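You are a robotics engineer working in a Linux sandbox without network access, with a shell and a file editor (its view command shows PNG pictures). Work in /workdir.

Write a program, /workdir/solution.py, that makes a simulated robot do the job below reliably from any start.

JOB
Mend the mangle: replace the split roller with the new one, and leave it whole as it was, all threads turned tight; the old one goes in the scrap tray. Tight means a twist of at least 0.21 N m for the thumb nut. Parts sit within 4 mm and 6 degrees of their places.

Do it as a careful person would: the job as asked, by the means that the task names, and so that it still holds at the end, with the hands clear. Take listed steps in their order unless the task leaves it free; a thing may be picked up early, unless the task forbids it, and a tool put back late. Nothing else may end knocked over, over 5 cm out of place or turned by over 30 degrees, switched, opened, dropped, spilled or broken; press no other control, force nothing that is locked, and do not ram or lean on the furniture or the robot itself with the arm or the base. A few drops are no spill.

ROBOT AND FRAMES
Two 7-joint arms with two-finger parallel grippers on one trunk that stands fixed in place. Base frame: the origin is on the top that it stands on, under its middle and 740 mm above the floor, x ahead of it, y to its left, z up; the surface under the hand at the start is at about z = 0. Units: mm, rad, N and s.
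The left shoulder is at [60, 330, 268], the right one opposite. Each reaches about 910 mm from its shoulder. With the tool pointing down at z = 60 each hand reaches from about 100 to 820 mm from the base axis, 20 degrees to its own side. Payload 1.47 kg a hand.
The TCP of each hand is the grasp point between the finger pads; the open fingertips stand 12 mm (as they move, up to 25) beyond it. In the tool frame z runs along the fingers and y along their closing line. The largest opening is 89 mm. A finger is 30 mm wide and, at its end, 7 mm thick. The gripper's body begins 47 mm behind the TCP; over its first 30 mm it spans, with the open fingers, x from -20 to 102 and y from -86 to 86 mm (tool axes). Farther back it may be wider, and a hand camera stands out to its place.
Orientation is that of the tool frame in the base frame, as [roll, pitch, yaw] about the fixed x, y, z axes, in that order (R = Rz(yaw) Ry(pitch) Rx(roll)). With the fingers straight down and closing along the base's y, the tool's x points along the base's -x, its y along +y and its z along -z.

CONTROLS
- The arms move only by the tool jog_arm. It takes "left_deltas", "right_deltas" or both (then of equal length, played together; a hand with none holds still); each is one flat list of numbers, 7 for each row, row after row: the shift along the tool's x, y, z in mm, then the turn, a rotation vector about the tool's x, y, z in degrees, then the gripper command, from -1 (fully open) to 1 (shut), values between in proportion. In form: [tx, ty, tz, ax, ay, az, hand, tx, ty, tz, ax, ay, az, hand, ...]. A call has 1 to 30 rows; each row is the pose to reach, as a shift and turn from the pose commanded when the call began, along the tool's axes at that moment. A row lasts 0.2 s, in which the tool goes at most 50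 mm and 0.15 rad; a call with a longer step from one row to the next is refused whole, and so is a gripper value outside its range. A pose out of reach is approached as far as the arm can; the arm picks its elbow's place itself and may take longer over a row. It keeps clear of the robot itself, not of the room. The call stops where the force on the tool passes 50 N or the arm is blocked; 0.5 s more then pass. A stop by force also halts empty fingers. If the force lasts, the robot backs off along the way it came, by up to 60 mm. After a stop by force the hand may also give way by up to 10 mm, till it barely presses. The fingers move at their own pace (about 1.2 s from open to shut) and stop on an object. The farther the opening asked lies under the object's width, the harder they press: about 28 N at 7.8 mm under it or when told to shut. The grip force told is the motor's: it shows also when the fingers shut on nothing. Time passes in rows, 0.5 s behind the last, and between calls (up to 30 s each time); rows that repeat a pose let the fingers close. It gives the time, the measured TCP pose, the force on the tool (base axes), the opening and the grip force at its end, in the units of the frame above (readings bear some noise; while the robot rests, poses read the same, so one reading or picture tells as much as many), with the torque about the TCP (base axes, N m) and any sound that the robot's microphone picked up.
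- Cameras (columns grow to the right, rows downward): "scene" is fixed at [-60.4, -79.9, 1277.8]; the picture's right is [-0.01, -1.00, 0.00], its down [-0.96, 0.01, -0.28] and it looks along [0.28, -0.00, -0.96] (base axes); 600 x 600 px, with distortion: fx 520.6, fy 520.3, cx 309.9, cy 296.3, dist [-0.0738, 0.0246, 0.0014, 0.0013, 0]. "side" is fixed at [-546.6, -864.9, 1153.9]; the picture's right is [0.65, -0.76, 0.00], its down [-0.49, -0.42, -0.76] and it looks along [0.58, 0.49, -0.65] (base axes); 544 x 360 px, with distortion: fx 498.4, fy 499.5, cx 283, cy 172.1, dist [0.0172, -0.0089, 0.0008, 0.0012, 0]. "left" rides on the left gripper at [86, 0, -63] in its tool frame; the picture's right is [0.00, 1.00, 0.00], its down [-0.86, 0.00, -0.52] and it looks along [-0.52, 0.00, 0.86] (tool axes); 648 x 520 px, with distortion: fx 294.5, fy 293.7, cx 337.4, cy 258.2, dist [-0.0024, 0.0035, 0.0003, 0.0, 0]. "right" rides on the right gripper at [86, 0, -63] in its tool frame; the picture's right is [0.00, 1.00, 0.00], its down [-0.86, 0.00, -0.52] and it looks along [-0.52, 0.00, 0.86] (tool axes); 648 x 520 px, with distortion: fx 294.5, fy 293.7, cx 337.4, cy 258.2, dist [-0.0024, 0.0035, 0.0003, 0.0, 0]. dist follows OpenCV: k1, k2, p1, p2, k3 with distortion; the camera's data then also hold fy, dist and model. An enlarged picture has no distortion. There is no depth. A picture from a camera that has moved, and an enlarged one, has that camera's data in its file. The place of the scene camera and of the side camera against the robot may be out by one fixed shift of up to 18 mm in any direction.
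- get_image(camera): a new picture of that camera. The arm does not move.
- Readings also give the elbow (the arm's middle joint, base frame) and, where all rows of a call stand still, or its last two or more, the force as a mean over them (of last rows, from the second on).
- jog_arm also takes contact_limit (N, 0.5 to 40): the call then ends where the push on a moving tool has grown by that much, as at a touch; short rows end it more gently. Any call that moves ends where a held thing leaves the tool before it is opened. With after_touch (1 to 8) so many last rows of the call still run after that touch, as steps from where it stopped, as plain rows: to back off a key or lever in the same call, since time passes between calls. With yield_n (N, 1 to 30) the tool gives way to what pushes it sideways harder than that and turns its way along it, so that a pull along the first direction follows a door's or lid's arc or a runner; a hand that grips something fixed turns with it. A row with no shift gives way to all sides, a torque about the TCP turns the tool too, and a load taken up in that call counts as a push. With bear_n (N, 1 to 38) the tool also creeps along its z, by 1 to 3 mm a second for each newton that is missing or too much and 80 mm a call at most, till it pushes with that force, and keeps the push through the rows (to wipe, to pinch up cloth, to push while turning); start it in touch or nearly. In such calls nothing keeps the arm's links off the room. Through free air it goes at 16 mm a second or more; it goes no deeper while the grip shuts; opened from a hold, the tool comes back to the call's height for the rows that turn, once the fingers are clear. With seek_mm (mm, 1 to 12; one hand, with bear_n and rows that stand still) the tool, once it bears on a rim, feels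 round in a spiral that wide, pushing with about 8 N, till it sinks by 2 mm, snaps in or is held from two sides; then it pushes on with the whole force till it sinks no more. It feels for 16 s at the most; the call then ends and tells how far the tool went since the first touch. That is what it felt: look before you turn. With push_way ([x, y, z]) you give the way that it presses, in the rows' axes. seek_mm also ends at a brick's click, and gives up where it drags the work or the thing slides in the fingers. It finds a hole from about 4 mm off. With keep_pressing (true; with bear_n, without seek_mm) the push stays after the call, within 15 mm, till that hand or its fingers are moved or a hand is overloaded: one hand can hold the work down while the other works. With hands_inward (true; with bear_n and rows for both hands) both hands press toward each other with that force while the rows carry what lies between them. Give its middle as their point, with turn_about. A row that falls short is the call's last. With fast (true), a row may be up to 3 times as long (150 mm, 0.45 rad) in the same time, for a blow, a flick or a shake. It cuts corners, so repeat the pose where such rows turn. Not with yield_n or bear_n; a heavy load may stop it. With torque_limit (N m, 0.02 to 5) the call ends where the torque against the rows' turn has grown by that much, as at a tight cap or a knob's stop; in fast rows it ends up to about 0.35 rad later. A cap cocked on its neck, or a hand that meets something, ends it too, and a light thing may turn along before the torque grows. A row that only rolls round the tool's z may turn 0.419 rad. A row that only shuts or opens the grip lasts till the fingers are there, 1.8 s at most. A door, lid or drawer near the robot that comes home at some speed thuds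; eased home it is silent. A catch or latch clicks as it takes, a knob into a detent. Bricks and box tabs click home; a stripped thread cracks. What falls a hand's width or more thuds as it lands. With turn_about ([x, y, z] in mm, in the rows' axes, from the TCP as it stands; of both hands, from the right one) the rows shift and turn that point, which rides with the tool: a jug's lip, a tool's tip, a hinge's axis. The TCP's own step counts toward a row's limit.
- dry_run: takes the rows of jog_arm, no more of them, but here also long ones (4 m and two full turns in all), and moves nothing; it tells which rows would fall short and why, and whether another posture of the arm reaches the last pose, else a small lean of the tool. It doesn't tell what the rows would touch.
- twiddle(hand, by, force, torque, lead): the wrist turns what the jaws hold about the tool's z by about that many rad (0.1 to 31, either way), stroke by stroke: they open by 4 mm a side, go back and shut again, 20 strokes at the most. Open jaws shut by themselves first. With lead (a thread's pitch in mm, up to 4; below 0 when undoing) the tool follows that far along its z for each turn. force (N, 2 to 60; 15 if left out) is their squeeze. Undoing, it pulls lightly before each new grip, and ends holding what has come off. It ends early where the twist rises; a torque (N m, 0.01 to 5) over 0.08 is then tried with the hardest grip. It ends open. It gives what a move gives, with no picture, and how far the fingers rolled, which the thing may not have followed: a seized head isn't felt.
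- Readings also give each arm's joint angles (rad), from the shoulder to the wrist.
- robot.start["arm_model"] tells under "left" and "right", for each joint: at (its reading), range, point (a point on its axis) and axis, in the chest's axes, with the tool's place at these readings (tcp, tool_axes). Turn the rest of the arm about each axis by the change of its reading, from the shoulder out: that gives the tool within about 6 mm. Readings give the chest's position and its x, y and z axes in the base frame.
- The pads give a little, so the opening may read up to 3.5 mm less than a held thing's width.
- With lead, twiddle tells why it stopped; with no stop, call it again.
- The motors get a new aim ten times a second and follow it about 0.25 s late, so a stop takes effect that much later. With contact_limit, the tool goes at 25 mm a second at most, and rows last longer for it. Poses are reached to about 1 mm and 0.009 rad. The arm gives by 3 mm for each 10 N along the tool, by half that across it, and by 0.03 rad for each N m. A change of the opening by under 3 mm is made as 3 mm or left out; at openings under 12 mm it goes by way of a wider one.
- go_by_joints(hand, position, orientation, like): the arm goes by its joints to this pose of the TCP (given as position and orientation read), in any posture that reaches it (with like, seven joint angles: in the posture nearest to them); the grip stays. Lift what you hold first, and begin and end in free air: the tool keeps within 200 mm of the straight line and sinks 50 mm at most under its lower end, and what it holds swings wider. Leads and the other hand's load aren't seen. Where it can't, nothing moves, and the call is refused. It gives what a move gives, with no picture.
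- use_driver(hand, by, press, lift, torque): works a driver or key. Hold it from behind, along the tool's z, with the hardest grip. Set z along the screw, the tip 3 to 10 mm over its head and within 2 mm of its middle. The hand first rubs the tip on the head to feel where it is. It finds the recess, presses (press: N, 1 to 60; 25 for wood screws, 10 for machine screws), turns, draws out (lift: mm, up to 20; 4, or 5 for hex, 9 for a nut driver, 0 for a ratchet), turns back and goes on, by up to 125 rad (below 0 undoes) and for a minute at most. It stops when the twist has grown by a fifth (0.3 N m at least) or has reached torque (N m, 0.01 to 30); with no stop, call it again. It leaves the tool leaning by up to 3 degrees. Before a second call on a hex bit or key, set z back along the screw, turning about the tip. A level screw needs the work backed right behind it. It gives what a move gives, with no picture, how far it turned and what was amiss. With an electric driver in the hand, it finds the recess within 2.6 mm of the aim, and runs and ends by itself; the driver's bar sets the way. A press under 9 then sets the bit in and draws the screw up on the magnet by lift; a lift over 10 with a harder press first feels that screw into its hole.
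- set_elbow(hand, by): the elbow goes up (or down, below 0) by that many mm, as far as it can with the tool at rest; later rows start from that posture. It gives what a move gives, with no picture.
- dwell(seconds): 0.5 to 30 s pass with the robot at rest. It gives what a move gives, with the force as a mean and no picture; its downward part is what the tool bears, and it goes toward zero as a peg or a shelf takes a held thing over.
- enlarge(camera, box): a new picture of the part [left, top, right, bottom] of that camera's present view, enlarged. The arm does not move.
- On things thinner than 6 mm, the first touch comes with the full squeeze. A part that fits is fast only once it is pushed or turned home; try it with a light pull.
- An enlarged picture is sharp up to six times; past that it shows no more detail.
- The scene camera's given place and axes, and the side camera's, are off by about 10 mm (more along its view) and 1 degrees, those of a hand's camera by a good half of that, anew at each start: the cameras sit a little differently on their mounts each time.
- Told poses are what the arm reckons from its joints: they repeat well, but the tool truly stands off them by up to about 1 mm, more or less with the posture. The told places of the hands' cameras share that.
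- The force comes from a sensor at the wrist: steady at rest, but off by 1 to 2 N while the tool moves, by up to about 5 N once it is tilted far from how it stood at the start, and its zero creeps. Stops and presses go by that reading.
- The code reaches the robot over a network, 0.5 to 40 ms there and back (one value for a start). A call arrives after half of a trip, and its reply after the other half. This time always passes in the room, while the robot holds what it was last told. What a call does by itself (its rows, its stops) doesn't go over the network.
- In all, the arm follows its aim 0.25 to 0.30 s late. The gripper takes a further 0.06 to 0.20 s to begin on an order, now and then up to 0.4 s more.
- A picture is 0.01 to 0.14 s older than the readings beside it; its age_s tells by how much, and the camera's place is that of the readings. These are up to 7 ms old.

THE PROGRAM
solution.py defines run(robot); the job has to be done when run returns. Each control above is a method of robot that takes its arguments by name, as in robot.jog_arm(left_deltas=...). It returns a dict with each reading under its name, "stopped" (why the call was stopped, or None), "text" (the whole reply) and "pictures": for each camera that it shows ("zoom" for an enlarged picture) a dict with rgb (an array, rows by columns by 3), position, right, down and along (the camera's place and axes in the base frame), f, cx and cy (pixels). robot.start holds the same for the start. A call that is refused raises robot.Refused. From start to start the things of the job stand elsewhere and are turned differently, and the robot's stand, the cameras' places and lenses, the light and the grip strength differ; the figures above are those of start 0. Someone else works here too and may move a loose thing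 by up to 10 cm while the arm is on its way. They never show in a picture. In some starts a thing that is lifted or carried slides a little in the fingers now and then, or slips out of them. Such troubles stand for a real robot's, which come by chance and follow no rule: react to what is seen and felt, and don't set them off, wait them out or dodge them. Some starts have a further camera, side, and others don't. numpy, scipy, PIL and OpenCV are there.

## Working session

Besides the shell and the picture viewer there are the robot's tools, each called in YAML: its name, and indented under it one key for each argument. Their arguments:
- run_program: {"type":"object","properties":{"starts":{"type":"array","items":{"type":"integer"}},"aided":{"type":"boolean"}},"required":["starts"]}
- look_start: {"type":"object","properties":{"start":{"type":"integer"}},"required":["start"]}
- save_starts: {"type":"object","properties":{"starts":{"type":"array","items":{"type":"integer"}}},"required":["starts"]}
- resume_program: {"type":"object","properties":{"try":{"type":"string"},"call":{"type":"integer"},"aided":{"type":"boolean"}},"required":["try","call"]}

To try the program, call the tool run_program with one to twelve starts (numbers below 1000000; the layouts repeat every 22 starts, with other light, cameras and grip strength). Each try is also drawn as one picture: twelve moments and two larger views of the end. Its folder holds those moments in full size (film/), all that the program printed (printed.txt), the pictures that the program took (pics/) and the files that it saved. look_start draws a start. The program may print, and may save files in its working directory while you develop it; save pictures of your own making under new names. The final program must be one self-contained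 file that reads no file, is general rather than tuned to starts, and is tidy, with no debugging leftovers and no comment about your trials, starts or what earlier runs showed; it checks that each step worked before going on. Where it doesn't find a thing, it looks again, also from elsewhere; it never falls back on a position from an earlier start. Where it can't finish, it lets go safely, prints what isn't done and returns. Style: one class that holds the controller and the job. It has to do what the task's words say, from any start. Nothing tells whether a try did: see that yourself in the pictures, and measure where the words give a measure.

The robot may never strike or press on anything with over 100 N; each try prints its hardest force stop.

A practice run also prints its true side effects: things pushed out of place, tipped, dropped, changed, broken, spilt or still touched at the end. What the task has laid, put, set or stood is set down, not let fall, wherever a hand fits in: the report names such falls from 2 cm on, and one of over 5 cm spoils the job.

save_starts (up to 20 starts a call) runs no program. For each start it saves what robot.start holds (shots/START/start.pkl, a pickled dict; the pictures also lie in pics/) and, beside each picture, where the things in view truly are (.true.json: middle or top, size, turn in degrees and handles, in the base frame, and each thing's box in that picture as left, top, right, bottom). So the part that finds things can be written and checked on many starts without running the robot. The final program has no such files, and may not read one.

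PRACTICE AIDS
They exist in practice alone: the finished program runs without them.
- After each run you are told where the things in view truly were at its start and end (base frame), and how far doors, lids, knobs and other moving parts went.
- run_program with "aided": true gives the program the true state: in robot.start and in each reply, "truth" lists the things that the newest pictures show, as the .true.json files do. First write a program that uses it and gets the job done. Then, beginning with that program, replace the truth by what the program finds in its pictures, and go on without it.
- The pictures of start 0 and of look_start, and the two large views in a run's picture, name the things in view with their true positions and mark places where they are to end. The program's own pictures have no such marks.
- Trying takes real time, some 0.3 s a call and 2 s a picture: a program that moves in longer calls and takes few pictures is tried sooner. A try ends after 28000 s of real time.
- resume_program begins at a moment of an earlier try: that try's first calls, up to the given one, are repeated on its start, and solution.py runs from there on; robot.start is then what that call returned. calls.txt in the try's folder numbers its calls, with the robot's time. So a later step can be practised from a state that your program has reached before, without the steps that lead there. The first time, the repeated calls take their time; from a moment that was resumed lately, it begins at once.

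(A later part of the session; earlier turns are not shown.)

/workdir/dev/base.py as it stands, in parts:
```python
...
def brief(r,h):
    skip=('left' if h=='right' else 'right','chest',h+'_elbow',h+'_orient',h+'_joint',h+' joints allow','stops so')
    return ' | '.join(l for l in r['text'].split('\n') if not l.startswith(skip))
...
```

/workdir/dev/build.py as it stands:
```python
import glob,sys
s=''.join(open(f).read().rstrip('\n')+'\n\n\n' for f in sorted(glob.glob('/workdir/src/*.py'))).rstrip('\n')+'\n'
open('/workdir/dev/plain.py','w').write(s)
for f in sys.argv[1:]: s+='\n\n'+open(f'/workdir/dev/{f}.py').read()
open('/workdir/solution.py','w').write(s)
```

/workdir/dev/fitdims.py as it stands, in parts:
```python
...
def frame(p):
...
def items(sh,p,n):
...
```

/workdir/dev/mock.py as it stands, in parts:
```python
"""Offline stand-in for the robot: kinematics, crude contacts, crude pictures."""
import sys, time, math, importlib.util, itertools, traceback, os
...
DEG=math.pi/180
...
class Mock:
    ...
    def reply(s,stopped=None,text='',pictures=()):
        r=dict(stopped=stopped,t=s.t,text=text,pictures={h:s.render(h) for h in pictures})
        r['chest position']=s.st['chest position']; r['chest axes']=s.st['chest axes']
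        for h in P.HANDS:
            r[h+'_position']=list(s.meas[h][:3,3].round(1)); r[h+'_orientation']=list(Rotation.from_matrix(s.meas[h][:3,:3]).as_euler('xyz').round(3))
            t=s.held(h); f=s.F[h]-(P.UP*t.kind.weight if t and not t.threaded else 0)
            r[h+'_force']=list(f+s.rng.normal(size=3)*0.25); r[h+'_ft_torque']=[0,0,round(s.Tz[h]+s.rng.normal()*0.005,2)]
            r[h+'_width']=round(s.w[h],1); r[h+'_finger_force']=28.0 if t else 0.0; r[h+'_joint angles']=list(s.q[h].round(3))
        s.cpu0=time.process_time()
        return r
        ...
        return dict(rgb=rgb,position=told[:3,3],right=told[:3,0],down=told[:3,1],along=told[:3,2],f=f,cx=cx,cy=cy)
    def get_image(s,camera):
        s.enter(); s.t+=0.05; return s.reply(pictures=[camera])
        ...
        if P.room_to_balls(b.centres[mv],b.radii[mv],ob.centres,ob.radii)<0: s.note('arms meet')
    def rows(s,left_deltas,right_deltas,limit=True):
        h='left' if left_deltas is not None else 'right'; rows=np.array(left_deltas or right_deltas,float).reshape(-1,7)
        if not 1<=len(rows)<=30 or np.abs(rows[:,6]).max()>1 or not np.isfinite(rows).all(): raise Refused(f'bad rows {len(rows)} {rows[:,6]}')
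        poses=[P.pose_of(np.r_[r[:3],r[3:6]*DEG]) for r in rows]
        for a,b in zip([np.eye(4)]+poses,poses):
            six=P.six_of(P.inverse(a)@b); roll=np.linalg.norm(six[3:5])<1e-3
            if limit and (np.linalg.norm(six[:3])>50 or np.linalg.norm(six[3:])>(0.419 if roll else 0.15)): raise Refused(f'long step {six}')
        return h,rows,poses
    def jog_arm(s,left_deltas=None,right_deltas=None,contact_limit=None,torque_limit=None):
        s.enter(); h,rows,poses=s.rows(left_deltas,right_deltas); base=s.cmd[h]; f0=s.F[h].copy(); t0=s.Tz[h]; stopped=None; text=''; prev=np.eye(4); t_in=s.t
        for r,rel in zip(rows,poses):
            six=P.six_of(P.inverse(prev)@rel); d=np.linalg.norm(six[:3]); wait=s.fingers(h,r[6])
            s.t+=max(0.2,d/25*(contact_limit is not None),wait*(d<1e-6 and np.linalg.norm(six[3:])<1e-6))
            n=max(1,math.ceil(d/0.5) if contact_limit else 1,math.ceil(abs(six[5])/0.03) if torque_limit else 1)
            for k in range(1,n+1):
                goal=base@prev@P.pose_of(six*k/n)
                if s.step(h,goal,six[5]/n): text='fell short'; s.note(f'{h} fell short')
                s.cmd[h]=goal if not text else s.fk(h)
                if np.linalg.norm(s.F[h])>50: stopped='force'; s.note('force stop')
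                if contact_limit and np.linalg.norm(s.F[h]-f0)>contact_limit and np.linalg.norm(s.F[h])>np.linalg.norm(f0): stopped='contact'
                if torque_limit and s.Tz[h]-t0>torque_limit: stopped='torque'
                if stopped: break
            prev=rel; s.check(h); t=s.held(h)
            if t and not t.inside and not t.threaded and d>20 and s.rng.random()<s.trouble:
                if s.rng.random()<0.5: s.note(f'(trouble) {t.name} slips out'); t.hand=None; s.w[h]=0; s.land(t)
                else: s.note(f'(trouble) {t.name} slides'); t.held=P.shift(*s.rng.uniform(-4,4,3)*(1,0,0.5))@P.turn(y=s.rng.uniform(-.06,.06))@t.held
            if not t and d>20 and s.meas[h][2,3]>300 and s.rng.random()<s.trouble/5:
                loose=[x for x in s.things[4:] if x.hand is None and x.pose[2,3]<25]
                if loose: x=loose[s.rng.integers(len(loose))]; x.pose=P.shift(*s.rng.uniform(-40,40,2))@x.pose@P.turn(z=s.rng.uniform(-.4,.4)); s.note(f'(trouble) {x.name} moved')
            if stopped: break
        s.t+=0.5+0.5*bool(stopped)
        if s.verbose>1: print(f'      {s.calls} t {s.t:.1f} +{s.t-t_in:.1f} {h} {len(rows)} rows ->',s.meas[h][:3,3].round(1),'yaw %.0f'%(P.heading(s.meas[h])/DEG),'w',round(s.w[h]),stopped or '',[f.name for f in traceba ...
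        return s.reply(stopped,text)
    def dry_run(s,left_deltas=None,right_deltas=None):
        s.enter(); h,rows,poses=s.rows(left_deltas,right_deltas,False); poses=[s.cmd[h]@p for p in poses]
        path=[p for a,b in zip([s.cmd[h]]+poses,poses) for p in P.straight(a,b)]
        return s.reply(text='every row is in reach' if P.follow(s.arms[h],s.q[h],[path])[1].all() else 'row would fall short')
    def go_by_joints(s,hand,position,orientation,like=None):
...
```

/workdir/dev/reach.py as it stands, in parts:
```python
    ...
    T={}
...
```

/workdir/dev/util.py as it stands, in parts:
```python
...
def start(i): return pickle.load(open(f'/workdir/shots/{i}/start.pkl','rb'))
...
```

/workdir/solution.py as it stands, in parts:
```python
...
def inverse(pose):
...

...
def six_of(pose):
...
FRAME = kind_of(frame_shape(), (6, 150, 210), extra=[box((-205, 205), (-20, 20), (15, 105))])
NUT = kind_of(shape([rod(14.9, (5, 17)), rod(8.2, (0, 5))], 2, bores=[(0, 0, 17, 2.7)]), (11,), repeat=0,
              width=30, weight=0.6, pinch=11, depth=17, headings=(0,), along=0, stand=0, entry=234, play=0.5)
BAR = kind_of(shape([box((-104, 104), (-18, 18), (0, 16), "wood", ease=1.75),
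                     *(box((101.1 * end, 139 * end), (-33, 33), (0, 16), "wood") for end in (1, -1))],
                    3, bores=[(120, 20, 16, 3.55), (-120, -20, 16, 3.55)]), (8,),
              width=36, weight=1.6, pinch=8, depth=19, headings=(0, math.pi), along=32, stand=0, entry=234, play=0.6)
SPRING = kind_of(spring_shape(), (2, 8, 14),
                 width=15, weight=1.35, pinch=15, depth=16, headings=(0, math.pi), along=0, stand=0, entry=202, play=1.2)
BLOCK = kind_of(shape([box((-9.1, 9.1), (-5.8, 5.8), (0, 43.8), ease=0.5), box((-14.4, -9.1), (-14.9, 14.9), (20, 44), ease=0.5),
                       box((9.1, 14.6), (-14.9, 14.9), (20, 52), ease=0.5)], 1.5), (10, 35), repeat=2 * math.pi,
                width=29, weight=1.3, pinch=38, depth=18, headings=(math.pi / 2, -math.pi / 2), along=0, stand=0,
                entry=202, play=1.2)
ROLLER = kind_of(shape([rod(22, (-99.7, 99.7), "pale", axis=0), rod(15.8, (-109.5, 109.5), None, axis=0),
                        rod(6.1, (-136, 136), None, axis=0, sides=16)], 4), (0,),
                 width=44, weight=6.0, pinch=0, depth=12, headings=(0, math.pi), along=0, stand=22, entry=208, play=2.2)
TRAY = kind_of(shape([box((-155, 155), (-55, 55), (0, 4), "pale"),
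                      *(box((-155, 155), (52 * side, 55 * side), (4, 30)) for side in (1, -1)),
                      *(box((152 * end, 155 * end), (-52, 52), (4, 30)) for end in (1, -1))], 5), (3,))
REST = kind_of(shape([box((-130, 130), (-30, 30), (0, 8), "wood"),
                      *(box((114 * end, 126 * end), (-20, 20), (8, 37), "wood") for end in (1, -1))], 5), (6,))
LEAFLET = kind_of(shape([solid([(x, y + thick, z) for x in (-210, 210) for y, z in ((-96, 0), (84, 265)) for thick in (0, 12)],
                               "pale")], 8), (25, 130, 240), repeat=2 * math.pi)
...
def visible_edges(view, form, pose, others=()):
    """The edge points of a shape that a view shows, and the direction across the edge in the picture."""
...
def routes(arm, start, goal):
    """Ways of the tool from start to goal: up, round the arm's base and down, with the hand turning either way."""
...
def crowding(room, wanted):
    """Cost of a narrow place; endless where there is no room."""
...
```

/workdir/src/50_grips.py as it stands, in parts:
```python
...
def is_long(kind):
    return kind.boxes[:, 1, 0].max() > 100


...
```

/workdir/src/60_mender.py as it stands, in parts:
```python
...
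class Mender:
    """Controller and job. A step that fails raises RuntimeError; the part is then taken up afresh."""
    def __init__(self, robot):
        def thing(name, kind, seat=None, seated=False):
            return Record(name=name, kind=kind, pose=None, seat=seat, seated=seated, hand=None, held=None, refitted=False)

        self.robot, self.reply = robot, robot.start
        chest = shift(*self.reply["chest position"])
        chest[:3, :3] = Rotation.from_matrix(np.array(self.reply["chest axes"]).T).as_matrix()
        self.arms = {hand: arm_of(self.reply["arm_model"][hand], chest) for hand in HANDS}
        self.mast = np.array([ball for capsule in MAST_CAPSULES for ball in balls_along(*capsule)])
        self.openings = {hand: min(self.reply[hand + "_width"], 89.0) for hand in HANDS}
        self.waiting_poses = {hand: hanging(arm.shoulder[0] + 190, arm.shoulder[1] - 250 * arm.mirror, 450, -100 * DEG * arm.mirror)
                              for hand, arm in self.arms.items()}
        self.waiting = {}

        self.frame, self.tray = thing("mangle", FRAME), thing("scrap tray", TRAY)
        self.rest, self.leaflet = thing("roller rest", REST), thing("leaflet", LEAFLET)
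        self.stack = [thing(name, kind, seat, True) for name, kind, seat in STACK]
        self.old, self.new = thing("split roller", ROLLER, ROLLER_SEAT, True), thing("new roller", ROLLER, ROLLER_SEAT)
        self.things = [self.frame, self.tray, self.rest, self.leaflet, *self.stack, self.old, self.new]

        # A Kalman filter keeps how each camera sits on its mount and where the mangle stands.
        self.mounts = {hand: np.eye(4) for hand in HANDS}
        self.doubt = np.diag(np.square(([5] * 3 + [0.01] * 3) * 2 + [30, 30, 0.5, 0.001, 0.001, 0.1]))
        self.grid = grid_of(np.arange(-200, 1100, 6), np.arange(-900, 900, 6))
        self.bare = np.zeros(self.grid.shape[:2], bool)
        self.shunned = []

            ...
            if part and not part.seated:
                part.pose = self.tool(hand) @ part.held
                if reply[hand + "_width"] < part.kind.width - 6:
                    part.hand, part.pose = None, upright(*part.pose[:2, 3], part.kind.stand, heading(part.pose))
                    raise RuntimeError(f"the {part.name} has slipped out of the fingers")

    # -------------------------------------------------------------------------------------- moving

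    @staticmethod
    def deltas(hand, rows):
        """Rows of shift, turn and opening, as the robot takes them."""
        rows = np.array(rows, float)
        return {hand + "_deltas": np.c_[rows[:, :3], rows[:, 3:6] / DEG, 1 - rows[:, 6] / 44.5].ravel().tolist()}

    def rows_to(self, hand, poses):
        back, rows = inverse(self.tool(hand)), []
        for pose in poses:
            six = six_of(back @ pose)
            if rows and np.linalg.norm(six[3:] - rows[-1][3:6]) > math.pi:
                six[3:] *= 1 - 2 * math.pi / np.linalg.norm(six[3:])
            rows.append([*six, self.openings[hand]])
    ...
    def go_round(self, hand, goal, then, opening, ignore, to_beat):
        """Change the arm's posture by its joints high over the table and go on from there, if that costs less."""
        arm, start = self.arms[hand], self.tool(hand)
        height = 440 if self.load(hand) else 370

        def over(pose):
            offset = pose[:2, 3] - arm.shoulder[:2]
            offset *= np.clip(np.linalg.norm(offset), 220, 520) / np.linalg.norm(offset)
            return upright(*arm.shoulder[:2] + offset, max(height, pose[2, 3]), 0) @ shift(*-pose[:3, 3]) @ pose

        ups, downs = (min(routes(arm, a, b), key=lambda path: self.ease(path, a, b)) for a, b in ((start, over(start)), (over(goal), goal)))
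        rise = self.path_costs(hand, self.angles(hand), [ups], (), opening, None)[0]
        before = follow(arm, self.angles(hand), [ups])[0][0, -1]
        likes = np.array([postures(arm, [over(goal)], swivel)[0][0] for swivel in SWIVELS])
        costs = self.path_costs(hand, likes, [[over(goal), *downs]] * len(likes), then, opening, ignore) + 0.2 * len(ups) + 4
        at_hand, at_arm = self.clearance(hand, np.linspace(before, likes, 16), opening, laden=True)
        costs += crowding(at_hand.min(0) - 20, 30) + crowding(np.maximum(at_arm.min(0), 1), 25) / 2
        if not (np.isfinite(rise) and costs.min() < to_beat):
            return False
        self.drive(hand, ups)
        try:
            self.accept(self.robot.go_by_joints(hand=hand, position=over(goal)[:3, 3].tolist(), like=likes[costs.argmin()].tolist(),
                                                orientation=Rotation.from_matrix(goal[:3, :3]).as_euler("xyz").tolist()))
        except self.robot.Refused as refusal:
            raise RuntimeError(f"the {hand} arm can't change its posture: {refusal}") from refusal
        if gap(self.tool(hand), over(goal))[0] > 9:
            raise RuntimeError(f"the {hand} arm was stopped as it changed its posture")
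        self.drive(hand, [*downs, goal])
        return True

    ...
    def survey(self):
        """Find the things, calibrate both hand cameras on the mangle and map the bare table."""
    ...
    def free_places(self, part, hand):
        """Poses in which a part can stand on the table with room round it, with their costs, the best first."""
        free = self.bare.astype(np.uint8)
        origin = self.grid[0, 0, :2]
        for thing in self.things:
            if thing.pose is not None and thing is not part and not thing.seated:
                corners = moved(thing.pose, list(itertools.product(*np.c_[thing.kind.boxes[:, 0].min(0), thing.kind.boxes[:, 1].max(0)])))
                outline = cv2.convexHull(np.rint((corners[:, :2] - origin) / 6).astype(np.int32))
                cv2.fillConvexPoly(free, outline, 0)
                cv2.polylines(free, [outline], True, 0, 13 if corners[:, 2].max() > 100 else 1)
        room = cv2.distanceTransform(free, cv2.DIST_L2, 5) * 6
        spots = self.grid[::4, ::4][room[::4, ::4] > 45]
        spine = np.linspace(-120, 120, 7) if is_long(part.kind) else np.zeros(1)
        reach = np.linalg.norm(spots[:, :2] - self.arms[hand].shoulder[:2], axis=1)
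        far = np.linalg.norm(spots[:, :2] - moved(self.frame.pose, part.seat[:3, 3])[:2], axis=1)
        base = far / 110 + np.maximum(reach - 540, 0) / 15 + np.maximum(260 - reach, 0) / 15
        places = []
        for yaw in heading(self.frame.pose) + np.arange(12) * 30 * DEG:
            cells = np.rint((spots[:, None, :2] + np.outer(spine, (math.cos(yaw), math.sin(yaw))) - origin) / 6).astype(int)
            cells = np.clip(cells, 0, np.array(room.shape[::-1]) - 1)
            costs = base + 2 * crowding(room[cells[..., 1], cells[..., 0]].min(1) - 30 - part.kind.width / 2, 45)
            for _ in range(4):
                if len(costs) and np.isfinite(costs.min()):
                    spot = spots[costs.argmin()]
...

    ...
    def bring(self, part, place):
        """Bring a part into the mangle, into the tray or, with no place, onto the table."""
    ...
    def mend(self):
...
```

```bash
cd /workdir; sed -i 's/    return kind.boxes\[:, 1, 0\].max() > 100/    return bool(kind.boxes[:, 1, 0].max() > 100)/' src/50_grips.py; python3 dev/build.py; export OMP_NUM_THREADS=1 OPENBLAS_NUM_THREADS=1; timeout 500 python3 dev/mock.py 0 -v 2 -k /tmp/mk 2>&1 | tail -n +13 | cut -c1-170 | head -150
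```

```text
      21 t 54.8 +1.7 left 6 rows -> [122.9 157.2 325.6] yaw -176 w 42  ['approach', '<genexpr>', 'go']
      24 t 55.9 +0.9 left 2 rows -> [122.6 157.5 283. ] yaw -176 w 42  ['bring', 'take']
      25 t 58.0 +2.1 left 8 rows -> [122.7 157.3 245.6] yaw -176 w 42  ['bring', 'take']
      26 t 58.9 +0.9 left 1 rows -> [122.6 157.4 245.6] yaw -176 w 30  ['bring', 'take', 'grip']
      29 t 61.0 +2.1 left 6 rows -> [122.8 157.5 246.1] yaw 104 w 30  ['take', 'unscrew', 'stroke']
      30 t 61.9 +0.9 left 2 rows -> [122.7 157.6 246.1] yaw 104 w 30  ['take', 'unscrew', 'give_way']
      31 t 62.8 +0.9 left 2 rows -> [122.8 157.5 246.1] yaw 104 w 30  ['take', 'unscrew', 'give_way']
      32 t 63.7 +0.9 left 2 rows -> [122.7 157.6 246.1] yaw 104 w 30  ['take', 'unscrew', 'give_way']
      33 t 67.2 +3.5 left 15 rows -> [122.8 157.5 247. ] yaw 76 w 30  ['take', 'unscrew', 'stroke']
      34 t 74.0 +6.9 left 30 rows -> [123.2 156.6 247.5] yaw 76 w 30  ['take', 'unscrew', 'stroke']
      35 t 80.9 +6.9 left 30 rows -> [123.1 157.5 248.4] yaw 76 w 30  ['take', 'unscrew', 'stroke']
      36 t 87.8 +6.9 left 30 rows -> [122.7 157.  249.5] yaw 76 w 30  ['take', 'unscrew', 'stroke']
      37 t 94.6 +6.9 left 30 rows -> [123.4 157.1 250.3] yaw 76 w 30  ['take', 'unscrew', 'stroke']
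      38 t 101.5 +6.9 left 30 rows -> [123.1 157.5 251.3] yaw 76 w 30  ['take', 'unscrew', 'stroke']
      39 t 107.6 +6.1 left 26 rows -> [123.6 157.4 252.1] yaw -18 w 30  ['take', 'unscrew', 'stroke']
      40 t 108.9 +1.3 left 4 rows -> [123.2 157.6 255.9] yaw -18 w 30  ['bring', 'take', 'unscrew']
      41 t 109.8 +0.9 left 2 rows -> [123.3 157.7 264.9] yaw -18 w 30  ['bring', 'take', 'draw_out']
      42 t 110.5 +0.7 left 1 rows -> [123.5 157.5 285.5] yaw -18 w 30  ['bring', 'take', 'draw_out']
      43 t 113.3 +2.7 left 11 rows -> [352.  156.   87.5] yaw -56 w 30  ['carry', '<genexpr>', 'go']
      45 t 114.5 +1.1 left 3 rows -> [351.4 155.4  41.9] yaw -56 w 30  ['bring', 'set_down']
      46 t 117.1 +2.6 left 12 rows -> [350.7 156.   27.4] yaw -56 w 30 contact ['bring', 'set_down', 'lower']
      47 t 118.0 +0.9 left 1 rows -> [350.9 156.2  26.1] yaw -56 w 42  ['set_down', 'let_go', 'grip']
      48 t 119.3 +1.3 left 4 rows -> [351.1 156.3 106.6] yaw -56 w 42  ['bring', 'set_down', 'let_go']
  [48 t 119 cpu 4] Done: take off the first thumb nut.
      49 t 122.9 +3.3 left 14 rows -> [180.  -79.8 325.3] yaw -116 w 42  ['approach', '<genexpr>', 'go']
      52 t 123.9 +0.9 left 2 rows -> [179.2 -79.2 282.5] yaw -116 w 42  ['bring', 'take']
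      53 t 126.0 +2.1 left 8 rows -> [179.6 -79.  245.5] yaw -116 w 42  ['bring', 'take']
      54 t 126.9 +0.9 left 1 rows -> [179.7 -78.9 245.5] yaw -116 w 30  ['bring', 'take', 'grip']
      55 t 127.8 +0.9 left 2 rows -> [179.7 -79.  245.5] yaw -116 w 30  ['bring', 'take', 'give_way']
      56 t 128.7 +0.9 left 2 rows -> [179.7 -79.  245.5] yaw -116 w 30  ['bring', 'take', 'give_way']
      59 t 130.8 +2.1 left 6 rows -> [179.4 -79.2 245.8] yaw 154 w 30  ['take', 'unscrew', 'stroke']
      60 t 131.7 +0.9 left 2 rows -> [179.4 -79.1 245.8] yaw 154 w 30  ['take', 'unscrew', 'give_way']
      61 t 132.6 +0.9 left 2 rows -> [179.4 -79.1 245.8] yaw 154 w 30  ['take', 'unscrew', 'give_way']
      62 t 133.5 +0.9 left 2 rows -> [179.4 -79.2 245.8] yaw 154 w 30  ['take', 'unscrew', 'give_way']
      63 t 137.8 +4.3 left 17 rows -> [179.4 -79.4 246.9] yaw 109 w 30  ['take', 'unscrew', 'stroke']
      64 t 144.6 +6.9 left 30 rows -> [179.8 -79.7 247.7] yaw 109 w 30  ['take', 'unscrew', 'stroke']
      65 t 151.5 +6.9 left 30 rows -> [179.3 -79.3 248.4] yaw 109 w 30  ['take', 'unscrew', 'stroke']
      66 t 158.4 +6.9 left 30 rows -> [179.3 -79.2 249.5] yaw 109 w 30  ['take', 'unscrew', 'stroke']
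      67 t 165.2 +6.9 left 30 rows -> [179.1 -79.2 250. ] yaw 109 w 30  ['take', 'unscrew', 'stroke']
      68 t 172.1 +6.9 left 30 rows -> [179.5 -79.5 251.7] yaw 109 w 30  ['take', 'unscrew', 'stroke']
      69 t 178.2 +6.1 left 26 rows -> [179.4 -79.2 251.8] yaw 15 w 30  ['take', 'unscrew', 'stroke']
      70 t 179.5 +1.3 left 4 rows -> [179.1 -79.4 255.6] yaw 15 w 30  ['bring', 'take', 'unscrew']
      71 t 180.4 +0.9 left 2 rows -> [179.6 -79.2 265.6] yaw 15 w 30  ['bring', 'take', 'draw_out']
      72 t 181.1 +0.7 left 1 rows -> [178.9 -79.2 285. ] yaw 15 w 30  ['bring', 'take', 'draw_out']
      73 t 183.9 +2.7 left 11 rows -> [375.8 -83.3  87.4] yaw -26 w 30  ['carry', '<genexpr>', 'go']
      75 t 185.2 +1.1 left 3 rows -> [376.  -83.8  42.3] yaw -26 w 30  ['bring', 'set_down']
      76 t 187.8 +2.6 left 12 rows -> [375.7 -84.4  27.8] yaw -26 w 30 contact ['bring', 'set_down', 'lower']
      77 t 188.7 +0.9 left 1 rows -> [375.7 -84.5  26.7] yaw -26 w 42  ['set_down', 'let_go', 'grip']
      78 t 190.0 +1.3 left 4 rows -> [376.1 -84.3 106.4] yaw -26 w 42  ['bring', 'set_down', 'let_go']
  [78 t 190 cpu 5] Done: take off the second thumb nut.
      79 t 193.2 +2.9 left 12 rows -> [153.    7.6 309.7] yaw -86 w 48  ['approach', '<genexpr>', 'go']
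      82 t 194.2 +0.9 left 2 rows -> [153.    7.4 269.8] yaw -86 w 48  ['bring', 'take']
      83 t 196.5 +2.3 left 9 rows -> [153.3   6.6 228.6] yaw -86 w 48  ['bring', 'take']
      84 t 197.4 +0.9 left 1 rows -> [153.6   6.6 228.7] yaw -86 w 36  ['bring', 'take', 'grip']
      85 t 199.5 +2.1 left 8 rows -> [153.3   7.  263.9] yaw -86 w 36  ['bring', 'take', 'draw_out']
      86 t 200.2 +0.7 left 1 rows -> [153.7   6.4 283.8] yaw -86 w 36  ['bring', 'take', 'draw_out']
      87 t 203.7 +3.3 left 14 rows -> [474.7  51.4  87.7] yaw -86 w 36  ['carry', '<genexpr>', 'go']
      89 t 204.9 +1.1 left 3 rows -> [474.4  52.   40.8] yaw -86 w 36  ['bring', 'set_down']
      90 t 207.5 +2.6 left 12 rows -> [474.1  51.5  26.6] yaw -86 w 36 contact ['bring', 'set_down', 'lower']
      91 t 208.4 +0.9 left 1 rows -> [474.2  51.5  25.7] yaw -86 w 48  ['set_down', 'let_go', 'grip']
      92 t 209.7 +1.3 left 4 rows -> [474.2  51.3 105.6] yaw -86 w 48  ['bring', 'set_down', 'let_go']
  [92 t 210 cpu 5] Done: take off the top bar.
      93 t 213.1 +3.1 left 13 rows -> [150.9  39.1 288.9] yaw -86 w 27  ['approach', '<genexpr>', 'go']
      96 t 214.2 +0.9 left 2 rows -> [151.1  38.9 246.6] yaw -86 w 27  ['bring', 'take']
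      97 t 216.3 +2.1 left 8 rows -> [150.5  39.  209.1] yaw -86 w 27  ['bring', 'take']
      98 t 217.2 +0.9 left 1 rows -> [151.2  39.1 209.2] yaw -86 w 15  ['bring', 'take', 'grip']
      99 t 218.9 +1.7 left 6 rows -> [150.8  39.4 236.1] yaw -86 w 15  ['bring', 'take', 'draw_out']
      100 t 220.0 +1.1 left 3 rows -> [151.1  38.8 287.8] yaw -86 w 15  ['bring', 'take', 'draw_out']
      101 t 224.2 +4.1 left 18 rows -> [568.2 155.8  91. ] yaw -86 w 15  ['carry', '<genexpr>', 'go']
      103 t 225.4 +1.1 left 3 rows -> [568.3 155.9  45.3] yaw -86 w 15  ['bring', 'set_down']
      104 t 228.0 +2.6 left 12 rows -> [567.8 156.   31.1] yaw -86 w 15 contact ['bring', 'set_down', 'lower']
      105 t 229.0 +0.9 left 1 rows -> [567.9 156.4  29.6] yaw -86 w 27  ['set_down', 'let_go', 'grip']
      106 t 230.3 +1.3 left 4 rows -> [567.8 156.2 109.6] yaw -86 w 27  ['bring', 'set_down', 'let_go']
  [106 t 230 cpu 6] Done: take off the leaf spring.
      107 t 234.2 +3.7 left 16 rows -> [143.1 158.  271. ] yaw -176 w 41  ['approach', '<genexpr>', 'go']
      110 t 235.2 +0.9 left 2 rows -> [142.7 158.7 235.5] yaw -176 w 41  ['bring', 'take']
      111 t 237.7 +2.5 left 10 rows -> [142.6 158.7 189.6] yaw -176 w 41  ['bring', 'take']
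      112 t 238.6 +0.9 left 1 rows -> [142.8 158.5 189.7] yaw -176 w 29  ['bring', 'take', 'grip']
      113 t 242.1 +3.5 left 15 rows -> [142.4 158.7 261. ] yaw -176 w 29  ['bring', 'take', 'draw_out']
      114 t 243.2 +1.1 left 3 rows -> [143.2 158.5 312.9] yaw -176 w 29  ['bring', 'take', 'draw_out']
      115 t 246.0 +2.7 left 11 rows -> [351.5  36.2 115.8] yaw -176 w 29  ['carry', '<genexpr>', 'go']
      117 t 247.2 +1.1 left 3 rows -> [351.3  36.   70.2] yaw -176 w 29  ['bring', 'set_down']
      118 t 249.9 +2.6 left 12 rows -> [352.2  35.5  55.6] yaw -176 w 29 contact ['bring', 'set_down', 'lower']
      119 t 250.8 +0.9 left 1 rows -> [352.1  35.8  54.2] yaw -176 w 41  ['set_down', 'let_go', 'grip']
      120 t 252.1 +1.3 left 4 rows -> [352.4  35.9 134.2] yaw -176 w 41  ['bring', 'set_down', 'let_go']
  [120 t 252 cpu 7] Done: take off the first bearing block.
      121 t 255.3 +2.9 left 12 rows -> [159.1 -80.8 270.5] yaw -176 w 41  ['approach', '<genexpr>', 'go']
      124 t 256.3 +0.9 left 2 rows -> [159.5 -80.5 235.8] yaw -176 w 41  ['bring', 'take']
      125 t 258.8 +2.5 left 10 rows -> [158.9 -80.4 189.9] yaw -176 w 41  ['bring', 'take']
      126 t 259.7 +0.9 left 1 rows -> [159.7 -80.8 189.9] yaw -176 w 29  ['bring', 'take', 'grip']
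      127 t 263.2 +3.5 left 15 rows -> [159.5 -80.6 261. ] yaw -176 w 29  ['bring', 'take', 'draw_out']
      128 t 264.3 +1.1 left 3 rows -> [159.3 -81.3 313. ] yaw -176 w 29  ['bring', 'take', 'draw_out']
      129 t 268.2 +3.7 left 16 rows -> [ -32.  -156.1  116.3] yaw -146 w 29  ['carry', '<genexpr>', 'go']
      131 t 269.4 +1.1 left 3 rows -> [ -32.8 -156.5   70.2] yaw -146 w 29  ['bring', 'set_down']
      132 t 272.2 +2.8 left 11 rows -> [ -33.  -156.1   55.9] yaw -146 w 29 contact ['bring', 'set_down', 'lower']
      133 t 273.1 +0.9 left 1 rows -> [ -32.8 -156.4   54.2] yaw -146 w 41  ['set_down', 'let_go', 'grip']
      134 t 274.4 +1.3 left 4 rows -> [ -33.  -156.1  134.5] yaw -146 w 41  ['bring', 'set_down', 'let_go']
  [134 t 274 cpu 7] Done: take off the second bearing block.
      135 t 278.1 +3.5 left 15 rows -> [151.1  38.8 220.7] yaw -86 w 56  ['approach', '<genexpr>', 'go']
      138 t 279.1 +0.9 left 2 rows -> [150.9  39.4 188. ] yaw -86 w 56  ['bring', 'take']
      139 t 281.6 +2.5 left 10 rows -> [150.8  39.1 140.8] yaw -86 w 56  ['bring', 'take']
      140 t 282.5 +0.9 left 1 rows -> [150.8  38.7 141. ] yaw -86 w 44  ['bring', 'take', 'grip']
      141 t 286.4 +3.9 left 17 rows -> [150.4  39.1 223.2] yaw -86 w 44  ['bring', 'take', 'draw_out']
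      142 t 287.5 +1.1 left 3 rows -> [151.   38.4 290.9] yaw -86 w 44  ['bring', 'take', 'draw_out']
      143 t 290.9 +3.3 left 14 rows -> [370.6 292.1 165.7] yaw -6 w 44  ['carry', '<genexpr>', 'go']
      145 t 292.9 +1.7 left 6 rows -> [338.9 372.1  73.6] yaw -6 w 44  ['bring', 'set_down']
      146 t 296.5 +3.6 left 16 rows -> [338.8 371.7  38.2] yaw -6 w 44 contact ['bring', 'set_down', 'lower']
      147 t 297.4 +0.9 left 1 rows -> [338.6 372.2  37.1] yaw -6 w 56  ['set_down', 'let_go', 'grip']
      148 t 298.7 +1.3 left 4 rows -> [338.6 372.1 116.9] yaw -6 w 56  ['bring', 'set_down', 'let_go']
  [149 t 299 cpu 8] Done: scrap the split roller.
      150 t 303.3 +4.3 left 19 rows -> [250.5 579.8 450.7] yaw 100 w 56  ['go', 'step_aside', 'go']
      151 t 307.0 +3.7 right 16 rows -> [ 239.5 -401.2  125.5] yaw 180 w 56  ['approach', '<genexpr>', 'go']
      154 t 308.3 +1.1 right 3 rows -> [ 300.2 -399.    93.9] yaw -180 w 56  ['bring', 'take']
      155 t 310.8 +2.5 right 10 rows -> [ 299.9 -400.3   45.6] yaw 180 w 56  ['bring', 'take']
   !! call 156 t 311 new hits rest by 4.0
      156 t 311.7 +0.9 right 1 rows -> [ 299.9 -400.2   45.4] yaw 180 w 44  ['bring', 'take', 'grip']
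      157 t 313.0 +1.3 right 4 rows -> [ 300.2 -400.3  105.5] yaw 180 w 44  ['bring', 'take']
      158 t 319.6 +6.5 right 30 rows -> [298.2   2.8 313.7] yaw 49 w 44  ['carry', '<genexpr>', 'go']
      159 t 321.5 +1.9 right 7 rows -> [223.6  79.3 287.9] yaw 94 w 44  ['carry', '<genexpr>', 'go']
      161 t 322.9 +1.1 right 3 rows -> [150.8  39.8 287.7] yaw 94 w 44  ['bring', 'refit']
      162 t 324.2 +1.3 right 4 rows -> [151.   39.3 222.1] yaw 94 w 44  ['bring', 'refit', 'feel_in']
      163 t 329.8 +5.6 right 24 rows -> [150.9  39.2 140.2] yaw 94 w 44 contact ['refit', 'feel_in', 'lower']
      164 t 330.7 +0.9 right 1 rows -> [150.9  39.2 138.8] yaw 94 w 56  ['refit', 'let_go', 'grip']
      165 t 332.0 +1.3 right 4 rows -> [151.3  39.8 219.1] yaw 94 w 56  ['bring', 'refit', 'let_go']
  [166 t 332 cpu 8] Done: put in the new roller.
      167 t 338.1 +5.9 right 27 rows -> [ 250.6 -580.8  449.3] yaw -100 w 56  ['go', 'step_aside', 'go']
      168 t 339.1 +0.9 left 1 rows -> [250.4 579.9 450.5] yaw 100 w 41  ['<genexpr>', 'go', 'go_round']
   !! call 169 t 339 arms meet
      169 t 342.6 left by joints [ 1.08  0.09  0.72  1.55 -0.06  1.52 -0.75]
      170 t 344.5 +1.9 left 7 rows -> [ -32.4 -155.9  136.5] yaw -146 w 41  ['<genexpr>', 'go', 'go_round']
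      173 t 345.7 +0.9 left 2 rows -> [ -32.2 -155.6  101. ] yaw -146 w 41  ['bring', 'take']
      174 t 348.2 +2.5 left 10 rows -> [ -32.4 -155.8   55.1] yaw -146 w 41  ['bring', 'take']
      175 t 349.1 +0.9 left 1 rows -> [ -32.5 -155.8   55.2] yaw -146 w 29  ['bring', 'take', 'grip']
      176 t 350.2 +1.1 left 3 rows -> [ -32.6 -155.9  115.3] yaw -146 w 29  ['bring', 'take']
      177 t 354.2 +3.9 left 17 rows -> [159.3 -80.3 310.2] yaw -176 w 29  ['carry', '<genexpr>', 'go']
      179 t 355.3 +0.9 left 2 rows -> [159.  -81.1 309. ] yaw -176 w 29  ['bring', 'refit']
      180 t 356.4 +1.1 left 3 rows -> [158.4 -80.2 260.4] yaw -176 w 29  ['bring', 'refit', 'feel_in']
      181 t 357.1 +0.7 left 1 rows -> [159.2 -80.8 259.7] yaw -176 w 29  ['refit', 'feel_in', 'settle']
      182 t 357.8 +0.7 left 1 rows -> [158.2 -80.6 260.3] yaw -176 w 29  ['refit', 'feel_in', 'settle']
      183 t 358.5 +0.7 left 1 rows -> [159.1 -80.5 260.7] yaw -176 w 29  ['refit', 'feel_in', 'settle']
      184 t 359.2 +0.7 left 1 rows -> [158.7 -81.  260.9] yaw -176 w 29  ['refit', 'feel_in', 'settle']
      185 t 364.4 +5.2 left 22 rows -> [158.6 -79.9 189.1] yaw -176 w 29 contact ['refit', 'feel_in', 'lower']
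      186 t 365.3 +0.9 left 1 rows -> [158.6 -80.3 188.1] yaw -176 w 41  ['refit', 'let_go', 'grip']
      187 t 366.6 +1.3 left 4 rows -> [158.  -80.3 268. ] yaw -176 w 41  ['bring', 'refit', 'let_go']
  [188 t 367 cpu 9] Done: put back the second bearing block.
      189 t 369.8 +2.9 left 12 rows -> [353.   35.2 135.9] yaw -176 w 41  ['approach', '<genexpr>', 'go']
      192 t 370.9 +0.9 left 2 rows -> [352.7  35.4 101.7] yaw -176 w 41  ['bring', 'take']
      193 t 373.4 +2.5 left 10 rows -> [352.2  35.1  55.2] yaw -176 w 41  ['bring', 'take']
      194 t 374.3 +0.9 left 1 rows -> [352.4  35.3  55.4] yaw -176 w 29  ['bring', 'take', 'grip']
      195 t 375.4 +1.1 left 3 rows -> [352.5  35.3 115.1] yaw -176 w 29  ['bring', 'take']
```

```bash
cd /workdir; cat > dev/log.py <<'E'
import pickle, sys, time, traceback
np.set_printoptions(precision=2, suppress=True, linewidth=250)
LOG = open("log.txt", "w", buffering=1)
FITS, REPLIES, STATES, NOW = [], [], {}, Record(n=0, pic=0, cpu=time.process_time(), total=0.0, mender=None)
KINDS = dict(FRAME=FRAME, NUT=NUT, BAR=BAR, SPRING=SPRING, BLOCK=BLOCK, ROLLER=ROLLER, TRAY=TRAY, REST=REST, LEAFLET=LEAFLET)
_print = print
def print(*a):
    _print(f"[{NOW.n}]", *a); _print("#####", *a, file=LOG)
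def note(*a): _print("     ", *a, file=LOG)
def callers(n=3):
    return ">".join([f.name for f in traceback.extract_stack()[:-2] if f.name not in ("jog", "drive", "<module>", "run", "mend", "call", "<genexpr>", "wrapped_")][-n:])
def brief(pose):
    e = Rotation.from_matrix(pose[:3, :3]).as_euler("xyz", degrees=True)
    return "(%.1f %.1f %.1f | %.1f %.1f %.1f)" % (*pose[:3, 3], *e)
def state_of(m):
    d = {k: v for k, v in m.__dict__.items() if k in ("openings", "mounts", "doubt", "shunned", "waiting", "arms")}
    d["bare"] = np.packbits(m.bare)
    d["things"] = [{k: v for k, v in t.__dict__.items() if k != "kind"} for t in m.things]
    return pickle.dumps(d)
class Logged:
    def __init__(self, robot):
        self.r, self.start, self.Refused = robot, robot.start, robot.Refused
        REPLIES.append({k: v for k, v in robot.start.items() if k != "pictures"})
        for p in robot.start.get("pictures", {}).values(): p["call"] = NOW.n
    def __getattr__(self, name):
        def call(**kw):
            cpu = time.process_time() - NOW.cpu; NOW.total += cpu
            hand = kw.get("hand") or kw.get("camera") or ("left" if "left_deltas" in kw else "right")
            if NOW.mender is not None and (name == "get_image" or "contact_limit" in kw or NOW.n not in STATES and REPLIES[-1].get(hand + "_width", 0) > 0): STATES[NOW.n] = state_of(NOW.mender)
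            NOW.n += 1
            try: r = getattr(self.r, name)(**kw)
            except self.Refused as e:
                note("REFUSED", name, e); raise
            REPLIES.append({**{k: v for k, v in r.items() if k != "pictures"}, "name": name, "kw": kw})
            for p in r.get("pictures", {}).values(): p["call"] = NOW.n
            rows = np.array(kw.get(hand + "_deltas", [])).reshape(-1, 7)
            extra = {k: v for k, v in kw.items() if "limit" in k or k in ("bear_n", "seek_mm", "yield_n")}
            if name == "dry_run": s = f"{len(rows)} rows " + ("SHORT " + r["text"][:300].replace("\n", "|") if "fall short" in r["text"] else "ok")
            else:
                o = np.degrees(r[hand + "_orientation"])
                s = (f"{len(rows)}r {rows[-1, :6].round(1).tolist()} " if len(rows) else "") + f"{extra or ''} -> {r[hand + '_position']} ({o[0] % 360 - 180:.1f} {o[1]:.1f} {o[2]:.1f}) F{r.get(hand + '_mean force', r[hand + '_force'])} T{r[hand + '_ft_torque']} w{r[hand + '_width']} {str(r['stopped'] or '')[:60]}"
                odd = [l for l in r.get("text", "").split("\n") if not l.startswith(("t:", "left", "right", "chest", "stops so")) and l.strip() and not r["stopped"] and name != "get_image"]
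                if odd: s += " TEXT " + "|".join(odd)[:250]
            _print(f"{NOW.n} t{r.get('t', 0):.0f}" + (f" cpu{cpu:.1f}" if cpu > 0.5 else ""), hand[0].upper(), name[:4], callers(2), s, file=LOG)
            if name == "get_image" and "truth" in r: note("truth", [(t["name"][-6:], *t.get("centre", t.get("top")), t["yaw"]) for t in r["truth"] if t["name"][-5:] not in ("scrap",) and "crank" not in t["name"]])
            NOW.cpu = time.process_time()
            return r
        return call
_view_of, _fit_pose = view_of, fit_pose
def view_of(picture):
    view = _view_of(picture); view.call = picture.get("call"); view.picture = {k: v for k, v in picture.items() if k != "rgb"}
    return view
def fit_pose(views, form, pose, spread, pivot=None, others=(), sweep=True):
    fit = _fit_pose(views, form, pose, spread, pivot, others, sweep)
    name = next((k for k, kind in KINDS.items() if kind.form.solids[0].radius == form.solids[0].radius), "?")
    six = six_of(inverse(pose) @ fit.pose)
    note("fit", callers(1), name, [v.call for v in views], brief(fit.pose), "moved", six[:3], six[3:] / DEG, "share %.2f n %d" % (fit.share, fit.count))
    edges = [visible_edges(v, form, fit.pose, others) for v in views]
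    FITS.append(dict(n=NOW.n, name=name, who=callers(1), guess=pose, pose=fit.pose, share=fit.share, count=fit.count, spread=spread, pivot=pivot,
                     views=[(v.call, v.hand, v.pose, e.pixels.astype(np.float32), e.outline) for v, e in zip(views, edges)]))
    return fit
_mm = Mender.measure_mangle
def wrapped_(self, view):
    seen = _mm(self, view)
    six = six_of(self.mounts[view.hand])
    note("mangle", brief(self.frame.pose), "seen", None if seen is None else brief(seen), "mount", six[:3], six[3:] / DEG)
    return seen
Mender.measure_mangle = wrapped_
def restore(m, blob):
    d = pickle.loads(blob)
    m.bare = np.unpackbits(d.pop("bare"))[:m.bare.size].reshape(m.bare.shape) > 0
    for t, s in zip(m.things, d.pop("things")): t.__dict__.update(s)
    m.__dict__.update(d)
def body(m): m.mend()
def run(robot):
    try:
        NOW.mender = Mender(Logged(robot))
        body(NOW.mender)
    except Exception:
        print(traceback.format_exc())
    finally:
        print("cpu %.0f" % NOW.total, "t", REPLIES[-1].get("t"))
        pickle.dump(dict(fits=FITS, replies=REPLIES, states=STATES), open("record.pkl", "wb"))
E
cat > dev/first.py <<'E'
def body(m):
    m.survey()
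    for part in m.stack[:1]: m.bring(part, None)
    m.bring(m.stack[0], m.frame)
E
python3 - <<'E'
import re
p='/workdir/src/60_mender.py'; s=open(p).read()
s=s.replace('''        base = far / 110 + np.maximum(reach - 540, 0) / 15 + np.maximum(260 - reach, 0) / 15
''','''        base = far / 110 + (np.maximum(reach - 540, 0) + np.maximum(260 - reach, 0) + np.maximum(160 - spots[:, 0], 0)) / 15
''')
s=s.replace('''        ups, downs = (min(routes(arm, a, b), key=lambda path: self.ease(path, a, b)) for a, b in ((start, over(start)), (over(goal), goal)))
''','''        ups, downs = (min(routes(arm, a, b), key=len) for a, b in ((start, over(start)), (over(goal), goal)))
''')
s=s.replace('''    @staticmethod
    def ease(path, start, goal):
        return len(path)

''','')
s=s.replace("crowding(np.maximum(at_arm.min(0), 1), 25) / 2","crowding(at_arm.min(0), 25)")
open(p,'w').write(s)
E
python3 dev/build.py log; export OMP_NUM_THREADS=1 OPENBLAS_NUM_THREADS=1; mkdir -p /tmp/w; cd /tmp/w; PLAIN=/workdir/solution.py timeout 500 python3 /workdir/dev/mock.py 12 -v 1 2>&1 | tail -30; head -c 3000 log.txt
```

```text
Traceback (most recent call last):
  File "/workdir/dev/mock.py", line 257, in one
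    try: P.run(m)
         ~~~~~^^^
  File "/workdir/solution.py", line 1623, in run
    print("cpu %.0f" % NOW.total, "t", REPLIES[-1].get("t"))
    ~~~~~^^^^^^^^^^^^^^^^^^^^^^^^^^^^^^^^^^^^^^^^^^^^^^^^^^^
TypeError: one.<locals>.<lambda>() takes 1 positional argument but 3 were given
  [53 t 127 cpu 4] Done: take off the first thumb nut.
  [81 t 197 cpu 5] Done: take off the second thumb nut.
  [95 t 216 cpu 5] Done: take off the top bar.
  [112 t 245 cpu 6] Done: take off the leaf spring.
  [126 t 268 cpu 7] Done: take off the first bearing block.
  [140 t 291 cpu 7] Done: take off the second bearing block.
  [157 t 322 cpu 8] Done: scrap the split roller.
   !! call 162 t 332 left link 6 hits new by 1.8
   !! call 163 t 333 left link 6 hits new by 2.3
   !! call 164 t 334 new hits rest by 4.4
  [173 t 351 cpu 10] Done: put in the new roller.
  [190 t 380 cpu 10] Done: put back the second bearing block.
  [205 t 403 cpu 11] Done: put back the first bearing block.
  [222 t 425 cpu 12] Done: put back the leaf spring.
  [238 t 444 cpu 12] Done: put back the top bar.
  [238 t 444 cpu 12] Trying again: no hand gets to the second thumb nut.
  [240 t 447 cpu 13] Trying again: no hand gets to the second thumb nut.
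  [242 t 449 cpu 13] Trying again: no hand gets to the second thumb nut.
   !! call 244 t 451 left fell short
  [244 t 451 cpu 14] Stopped: the left arm fell short of its way. Not done: put back the second thumb nut, put back the first thumb nut.
== start 12: bad ['first thumb nut', 'second thumb nut'] notes 4 sim 457 cpu 14 calls 245 pics 40 real 23
1 t7 R jog_ step_aside>go 30r [48.3, -368.5, -27.8, -0.0, -0.1, 232.0]  -> [np.float64(308.7), np.float64(-529.4), np.float64(450.3)] (0.0 0.1 -52.1) F[np.float64(-0.15547562246534338), np.float64(0.3989574468355422), np.float64(0.2501308899579818)] T[0, 0, -0.01] w88.8 
2 t8 R jog_ step_aside>go 7r [3.9, 77.5, 0.3, -0.0, 0.1, 47.9]  -> [np.float64(250.1), np.float64(-579.7), np.float64(450.0)] (0.0 -0.1 -100.0) F[np.float64(0.40127981856309464), np.float64(0.06435862561938646), np.float64(0.1906670776286767)] T[0, 0, 0.0] w88.8 
3 t15 L jog_ step_aside>go 30r [51.5, 373.9, 25.6, -0.1, -0.3, -234.1]  -> [np.float64(306.6), np.float64(531.7), np.float64(482.0)] (0.0 0.1 54.3) F[np.float64(0.19244603453548934), np.float64(-0.15824580471471378), np.float64(0.15545831272188904)] T[0, 0, -0.0] w88.8 
4 t17 L jog_ step_aside>go 7r [6.1, -74.0, 32.0, -0.1, 0.0, -45.7]  -> [np.float64(250.7), np.float64(580.4), np.float64(449.8)] (-0.1 0.0 99.9) F[np.float64(-0.0688861682850265), np.float64(-0.19212790224297896), np.float64(0.1845932908480475)] T[0, 0, -0.0] w88.8 
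5 t17 L get_ survey>look  -> [np.float64(250.7), np.float64(580.4), np.float64(449.8)] (-0.1 0.0 99.9) F[np.float64(-0.02163547898459478), np.float64(0.10979853999971866), np.float64(0.015904244045103134)] T[0, 0, -0.0] w88.8 
6 t17 R get_ survey>look  -> [np.float64(250.1), np.float64(-579.7), np.float64(450.0)] (0.0 -0.1 -100.0) F[np.float64(-0.10814872857360881), np.float64(0.33880048859519574), np.float64(0.011415203842907482)] T[0, 0, 0.0] w88.8 
      fit find FRAME [0] (434.9 -58.6 -1.4 | -0.5 -0.6 6.1) moved [ 5.01  0.84 -1.4 ] [-0.5  -0.56  0.1 ] share 0.94 n 900
7 t23 cpu0.8 L jog_ look_at>go 21r [-578.7, 85.6, 79.9, 0.1, -0.0, 9.9]  -> [np.float64(434.7), np.float64(24.4), np.float64(369.5)] (-0.0 0.0 90.0) F[np.float64(0.3678561220511341), np.float64(-0.24909141709917915), np.float64(-0.6588706215884046)] T[0, 0, -0.0] w88.8 
8 t23 L get_ look_at>look  -> [np.float64(434.7), np.float64(24.4), np.float64(369.5)] (-0.0 0.0 90.0) F[np.float64(0.16045337780411167), np.float64(0.20368680759273727), np.float64(0.36332880300896275)] T[0, 0, -0.0] w88.8 
      fit measure_mangle FRAME [8] (430.9 -67.8 2.6 | -0.3 0.1 6.1) moved [-4.91 -8.71  2.61] [-0.28  0.11  0.04] share 0.96 n 1003
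      mangle (431.6 -65.6 0.0 | -0.0 0.0 6.2) seen (431.5 -65.6 0.0 | -0.0 0.0 6.1) mount [ 0.09 -1.06  1.41] [0.27 0.06 0.03]
9 t29 L jog_ look_at>go 30r [-131.9, -75.6, -0.5, -0.0, -0.1, 240.0]  -> [np.float64(359.4), np.float64(-107.0), np.float64(370.3)] (-0.0 -0.2 -150.0) F[np.float64(-0.17590421637774623), np.float64(-0.1745106050175361), np.float64(0.09094524337756998)] T[0, 0, -0.0] w88.8 
10 t30 L jog_ look_at>go 1r [0.6, -0.2, 0.3, 0.0, -0.2, -0.0]  -> [np.float64(359.1), np.float64(-107.0), np.float64(369.6)] (-0.1 0.1 -150.0) F[np.float64(-0.5207251931997727), np.float64(-0.21019862826351482), np.float64(0.16815754476877304)] T[0, 0, 0.01] w88.8 
11 t30 L get_ look_at>look  -> [np.float64(359.1), n
```

```bash
cd /workdir; cp dev/plain.py /tmp/plain1.py; export OMP_NUM_THREADS=1 OPENBLAS_NUM_THREADS=1; (PLAIN=/tmp/plain1.py nohup python3 dev/mock.py $(seq 0 21) > /tmp/sweep1.txt 2>&1 &)
```

```text
(no output)
```

run_program:
  starts: [4]
  aided: true

```text
start 4: the program ran to its end; ended at 17 s after 5 calls; force stops 0; side effects: none; picture: runs/011_start4/film.png
truly, at the start (base frame, mm): mangle frame middle [175.0, 55.0, 117.0], turned -92.0 degrees; crank roller middle [174.0, 24.0, 64.0], turned -92.0 degrees; new roller middle [300.0, -300.0, 34.0], turned 0.0 degrees; bearing block middle [179.0, 175.0, 160.0], turned 88.0 degrees; bearing block middle [171.0, -65.0, 160.0], turned -92.0 degrees; leaf spring middle [175.0, 55.0, 190.0], turned -92.0 degrees; top bar middle [175.0, 55.0, 210.0], turned -92.0 degrees; thumb nut middle [158.0, 176.0, 227.0], turned -92.0 degrees; thumb nut middle [192.0, -65.0, 227.0], turned -92.0 degrees; split roller middle [175.0, 55.0, 129.0], turned -92.0 degrees; scrap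 top [294.0, 433.0, 4.0], turned -70.0 degrees
truly, at the end (base frame, mm): mangle frame middle [175.0, 55.0, 117.0], turned -92.0 degrees; crank roller middle [174.0, 24.0, 64.0], turned -92.0 degrees; new roller middle [300.0, -300.0, 34.0], turned 0.0 degrees; bearing block middle [179.0, 175.0, 160.0], turned 88.0 degrees; bearing block middle [171.0, -65.0, 160.0], turned -92.0 degrees; leaf spring middle [175.0, 55.0, 190.0], turned -92.0 degrees; top bar middle [175.0, 55.0, 210.0], turned -92.0 degrees; thumb nut middle [158.0, 176.0, 227.0], turned -92.0 degrees; thumb nut middle [192.0, -65.0, 227.0], turned -92.0 degrees; split roller middle [175.0, 55.0, 129.0], turned -92.0 degrees; scrap top [294.0, 433.0, 4.0], turned -70.0 degrees
[5] Traceback (most recent call last):
  File "solution.py", line 1619, in run
    body(NOW.mender)
    ~~~~^^^^^^^^^^^^
  File "solution.py", line 1615, in body
    def body(m): m.mend()
                 ~~~~~~^^
  File "solution.py", line 1525, in mend
    self.survey()
    ~~~~~~~~~~~^^
  File "solution.py", line 1150, in survey
    views += [self.look(hand) for hand in HANDS]
              ~~~~~~~~~^^^^^^
  File "solution.py", line 993, in look
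    self.accept(self.robot.get_image(camera=hand))
                ~~~~~~~~~~~~~~~~~~~~^^^^^^^^^^^^^
  File "solution.py", line 1581, in call
    o = np.degrees(r[hand + "_orientation"])
                   ~^^^^^^^^^^^^^^^^^^^^^^^
KeyError: 'left_orientation'

[5] cpu 0 t None
```

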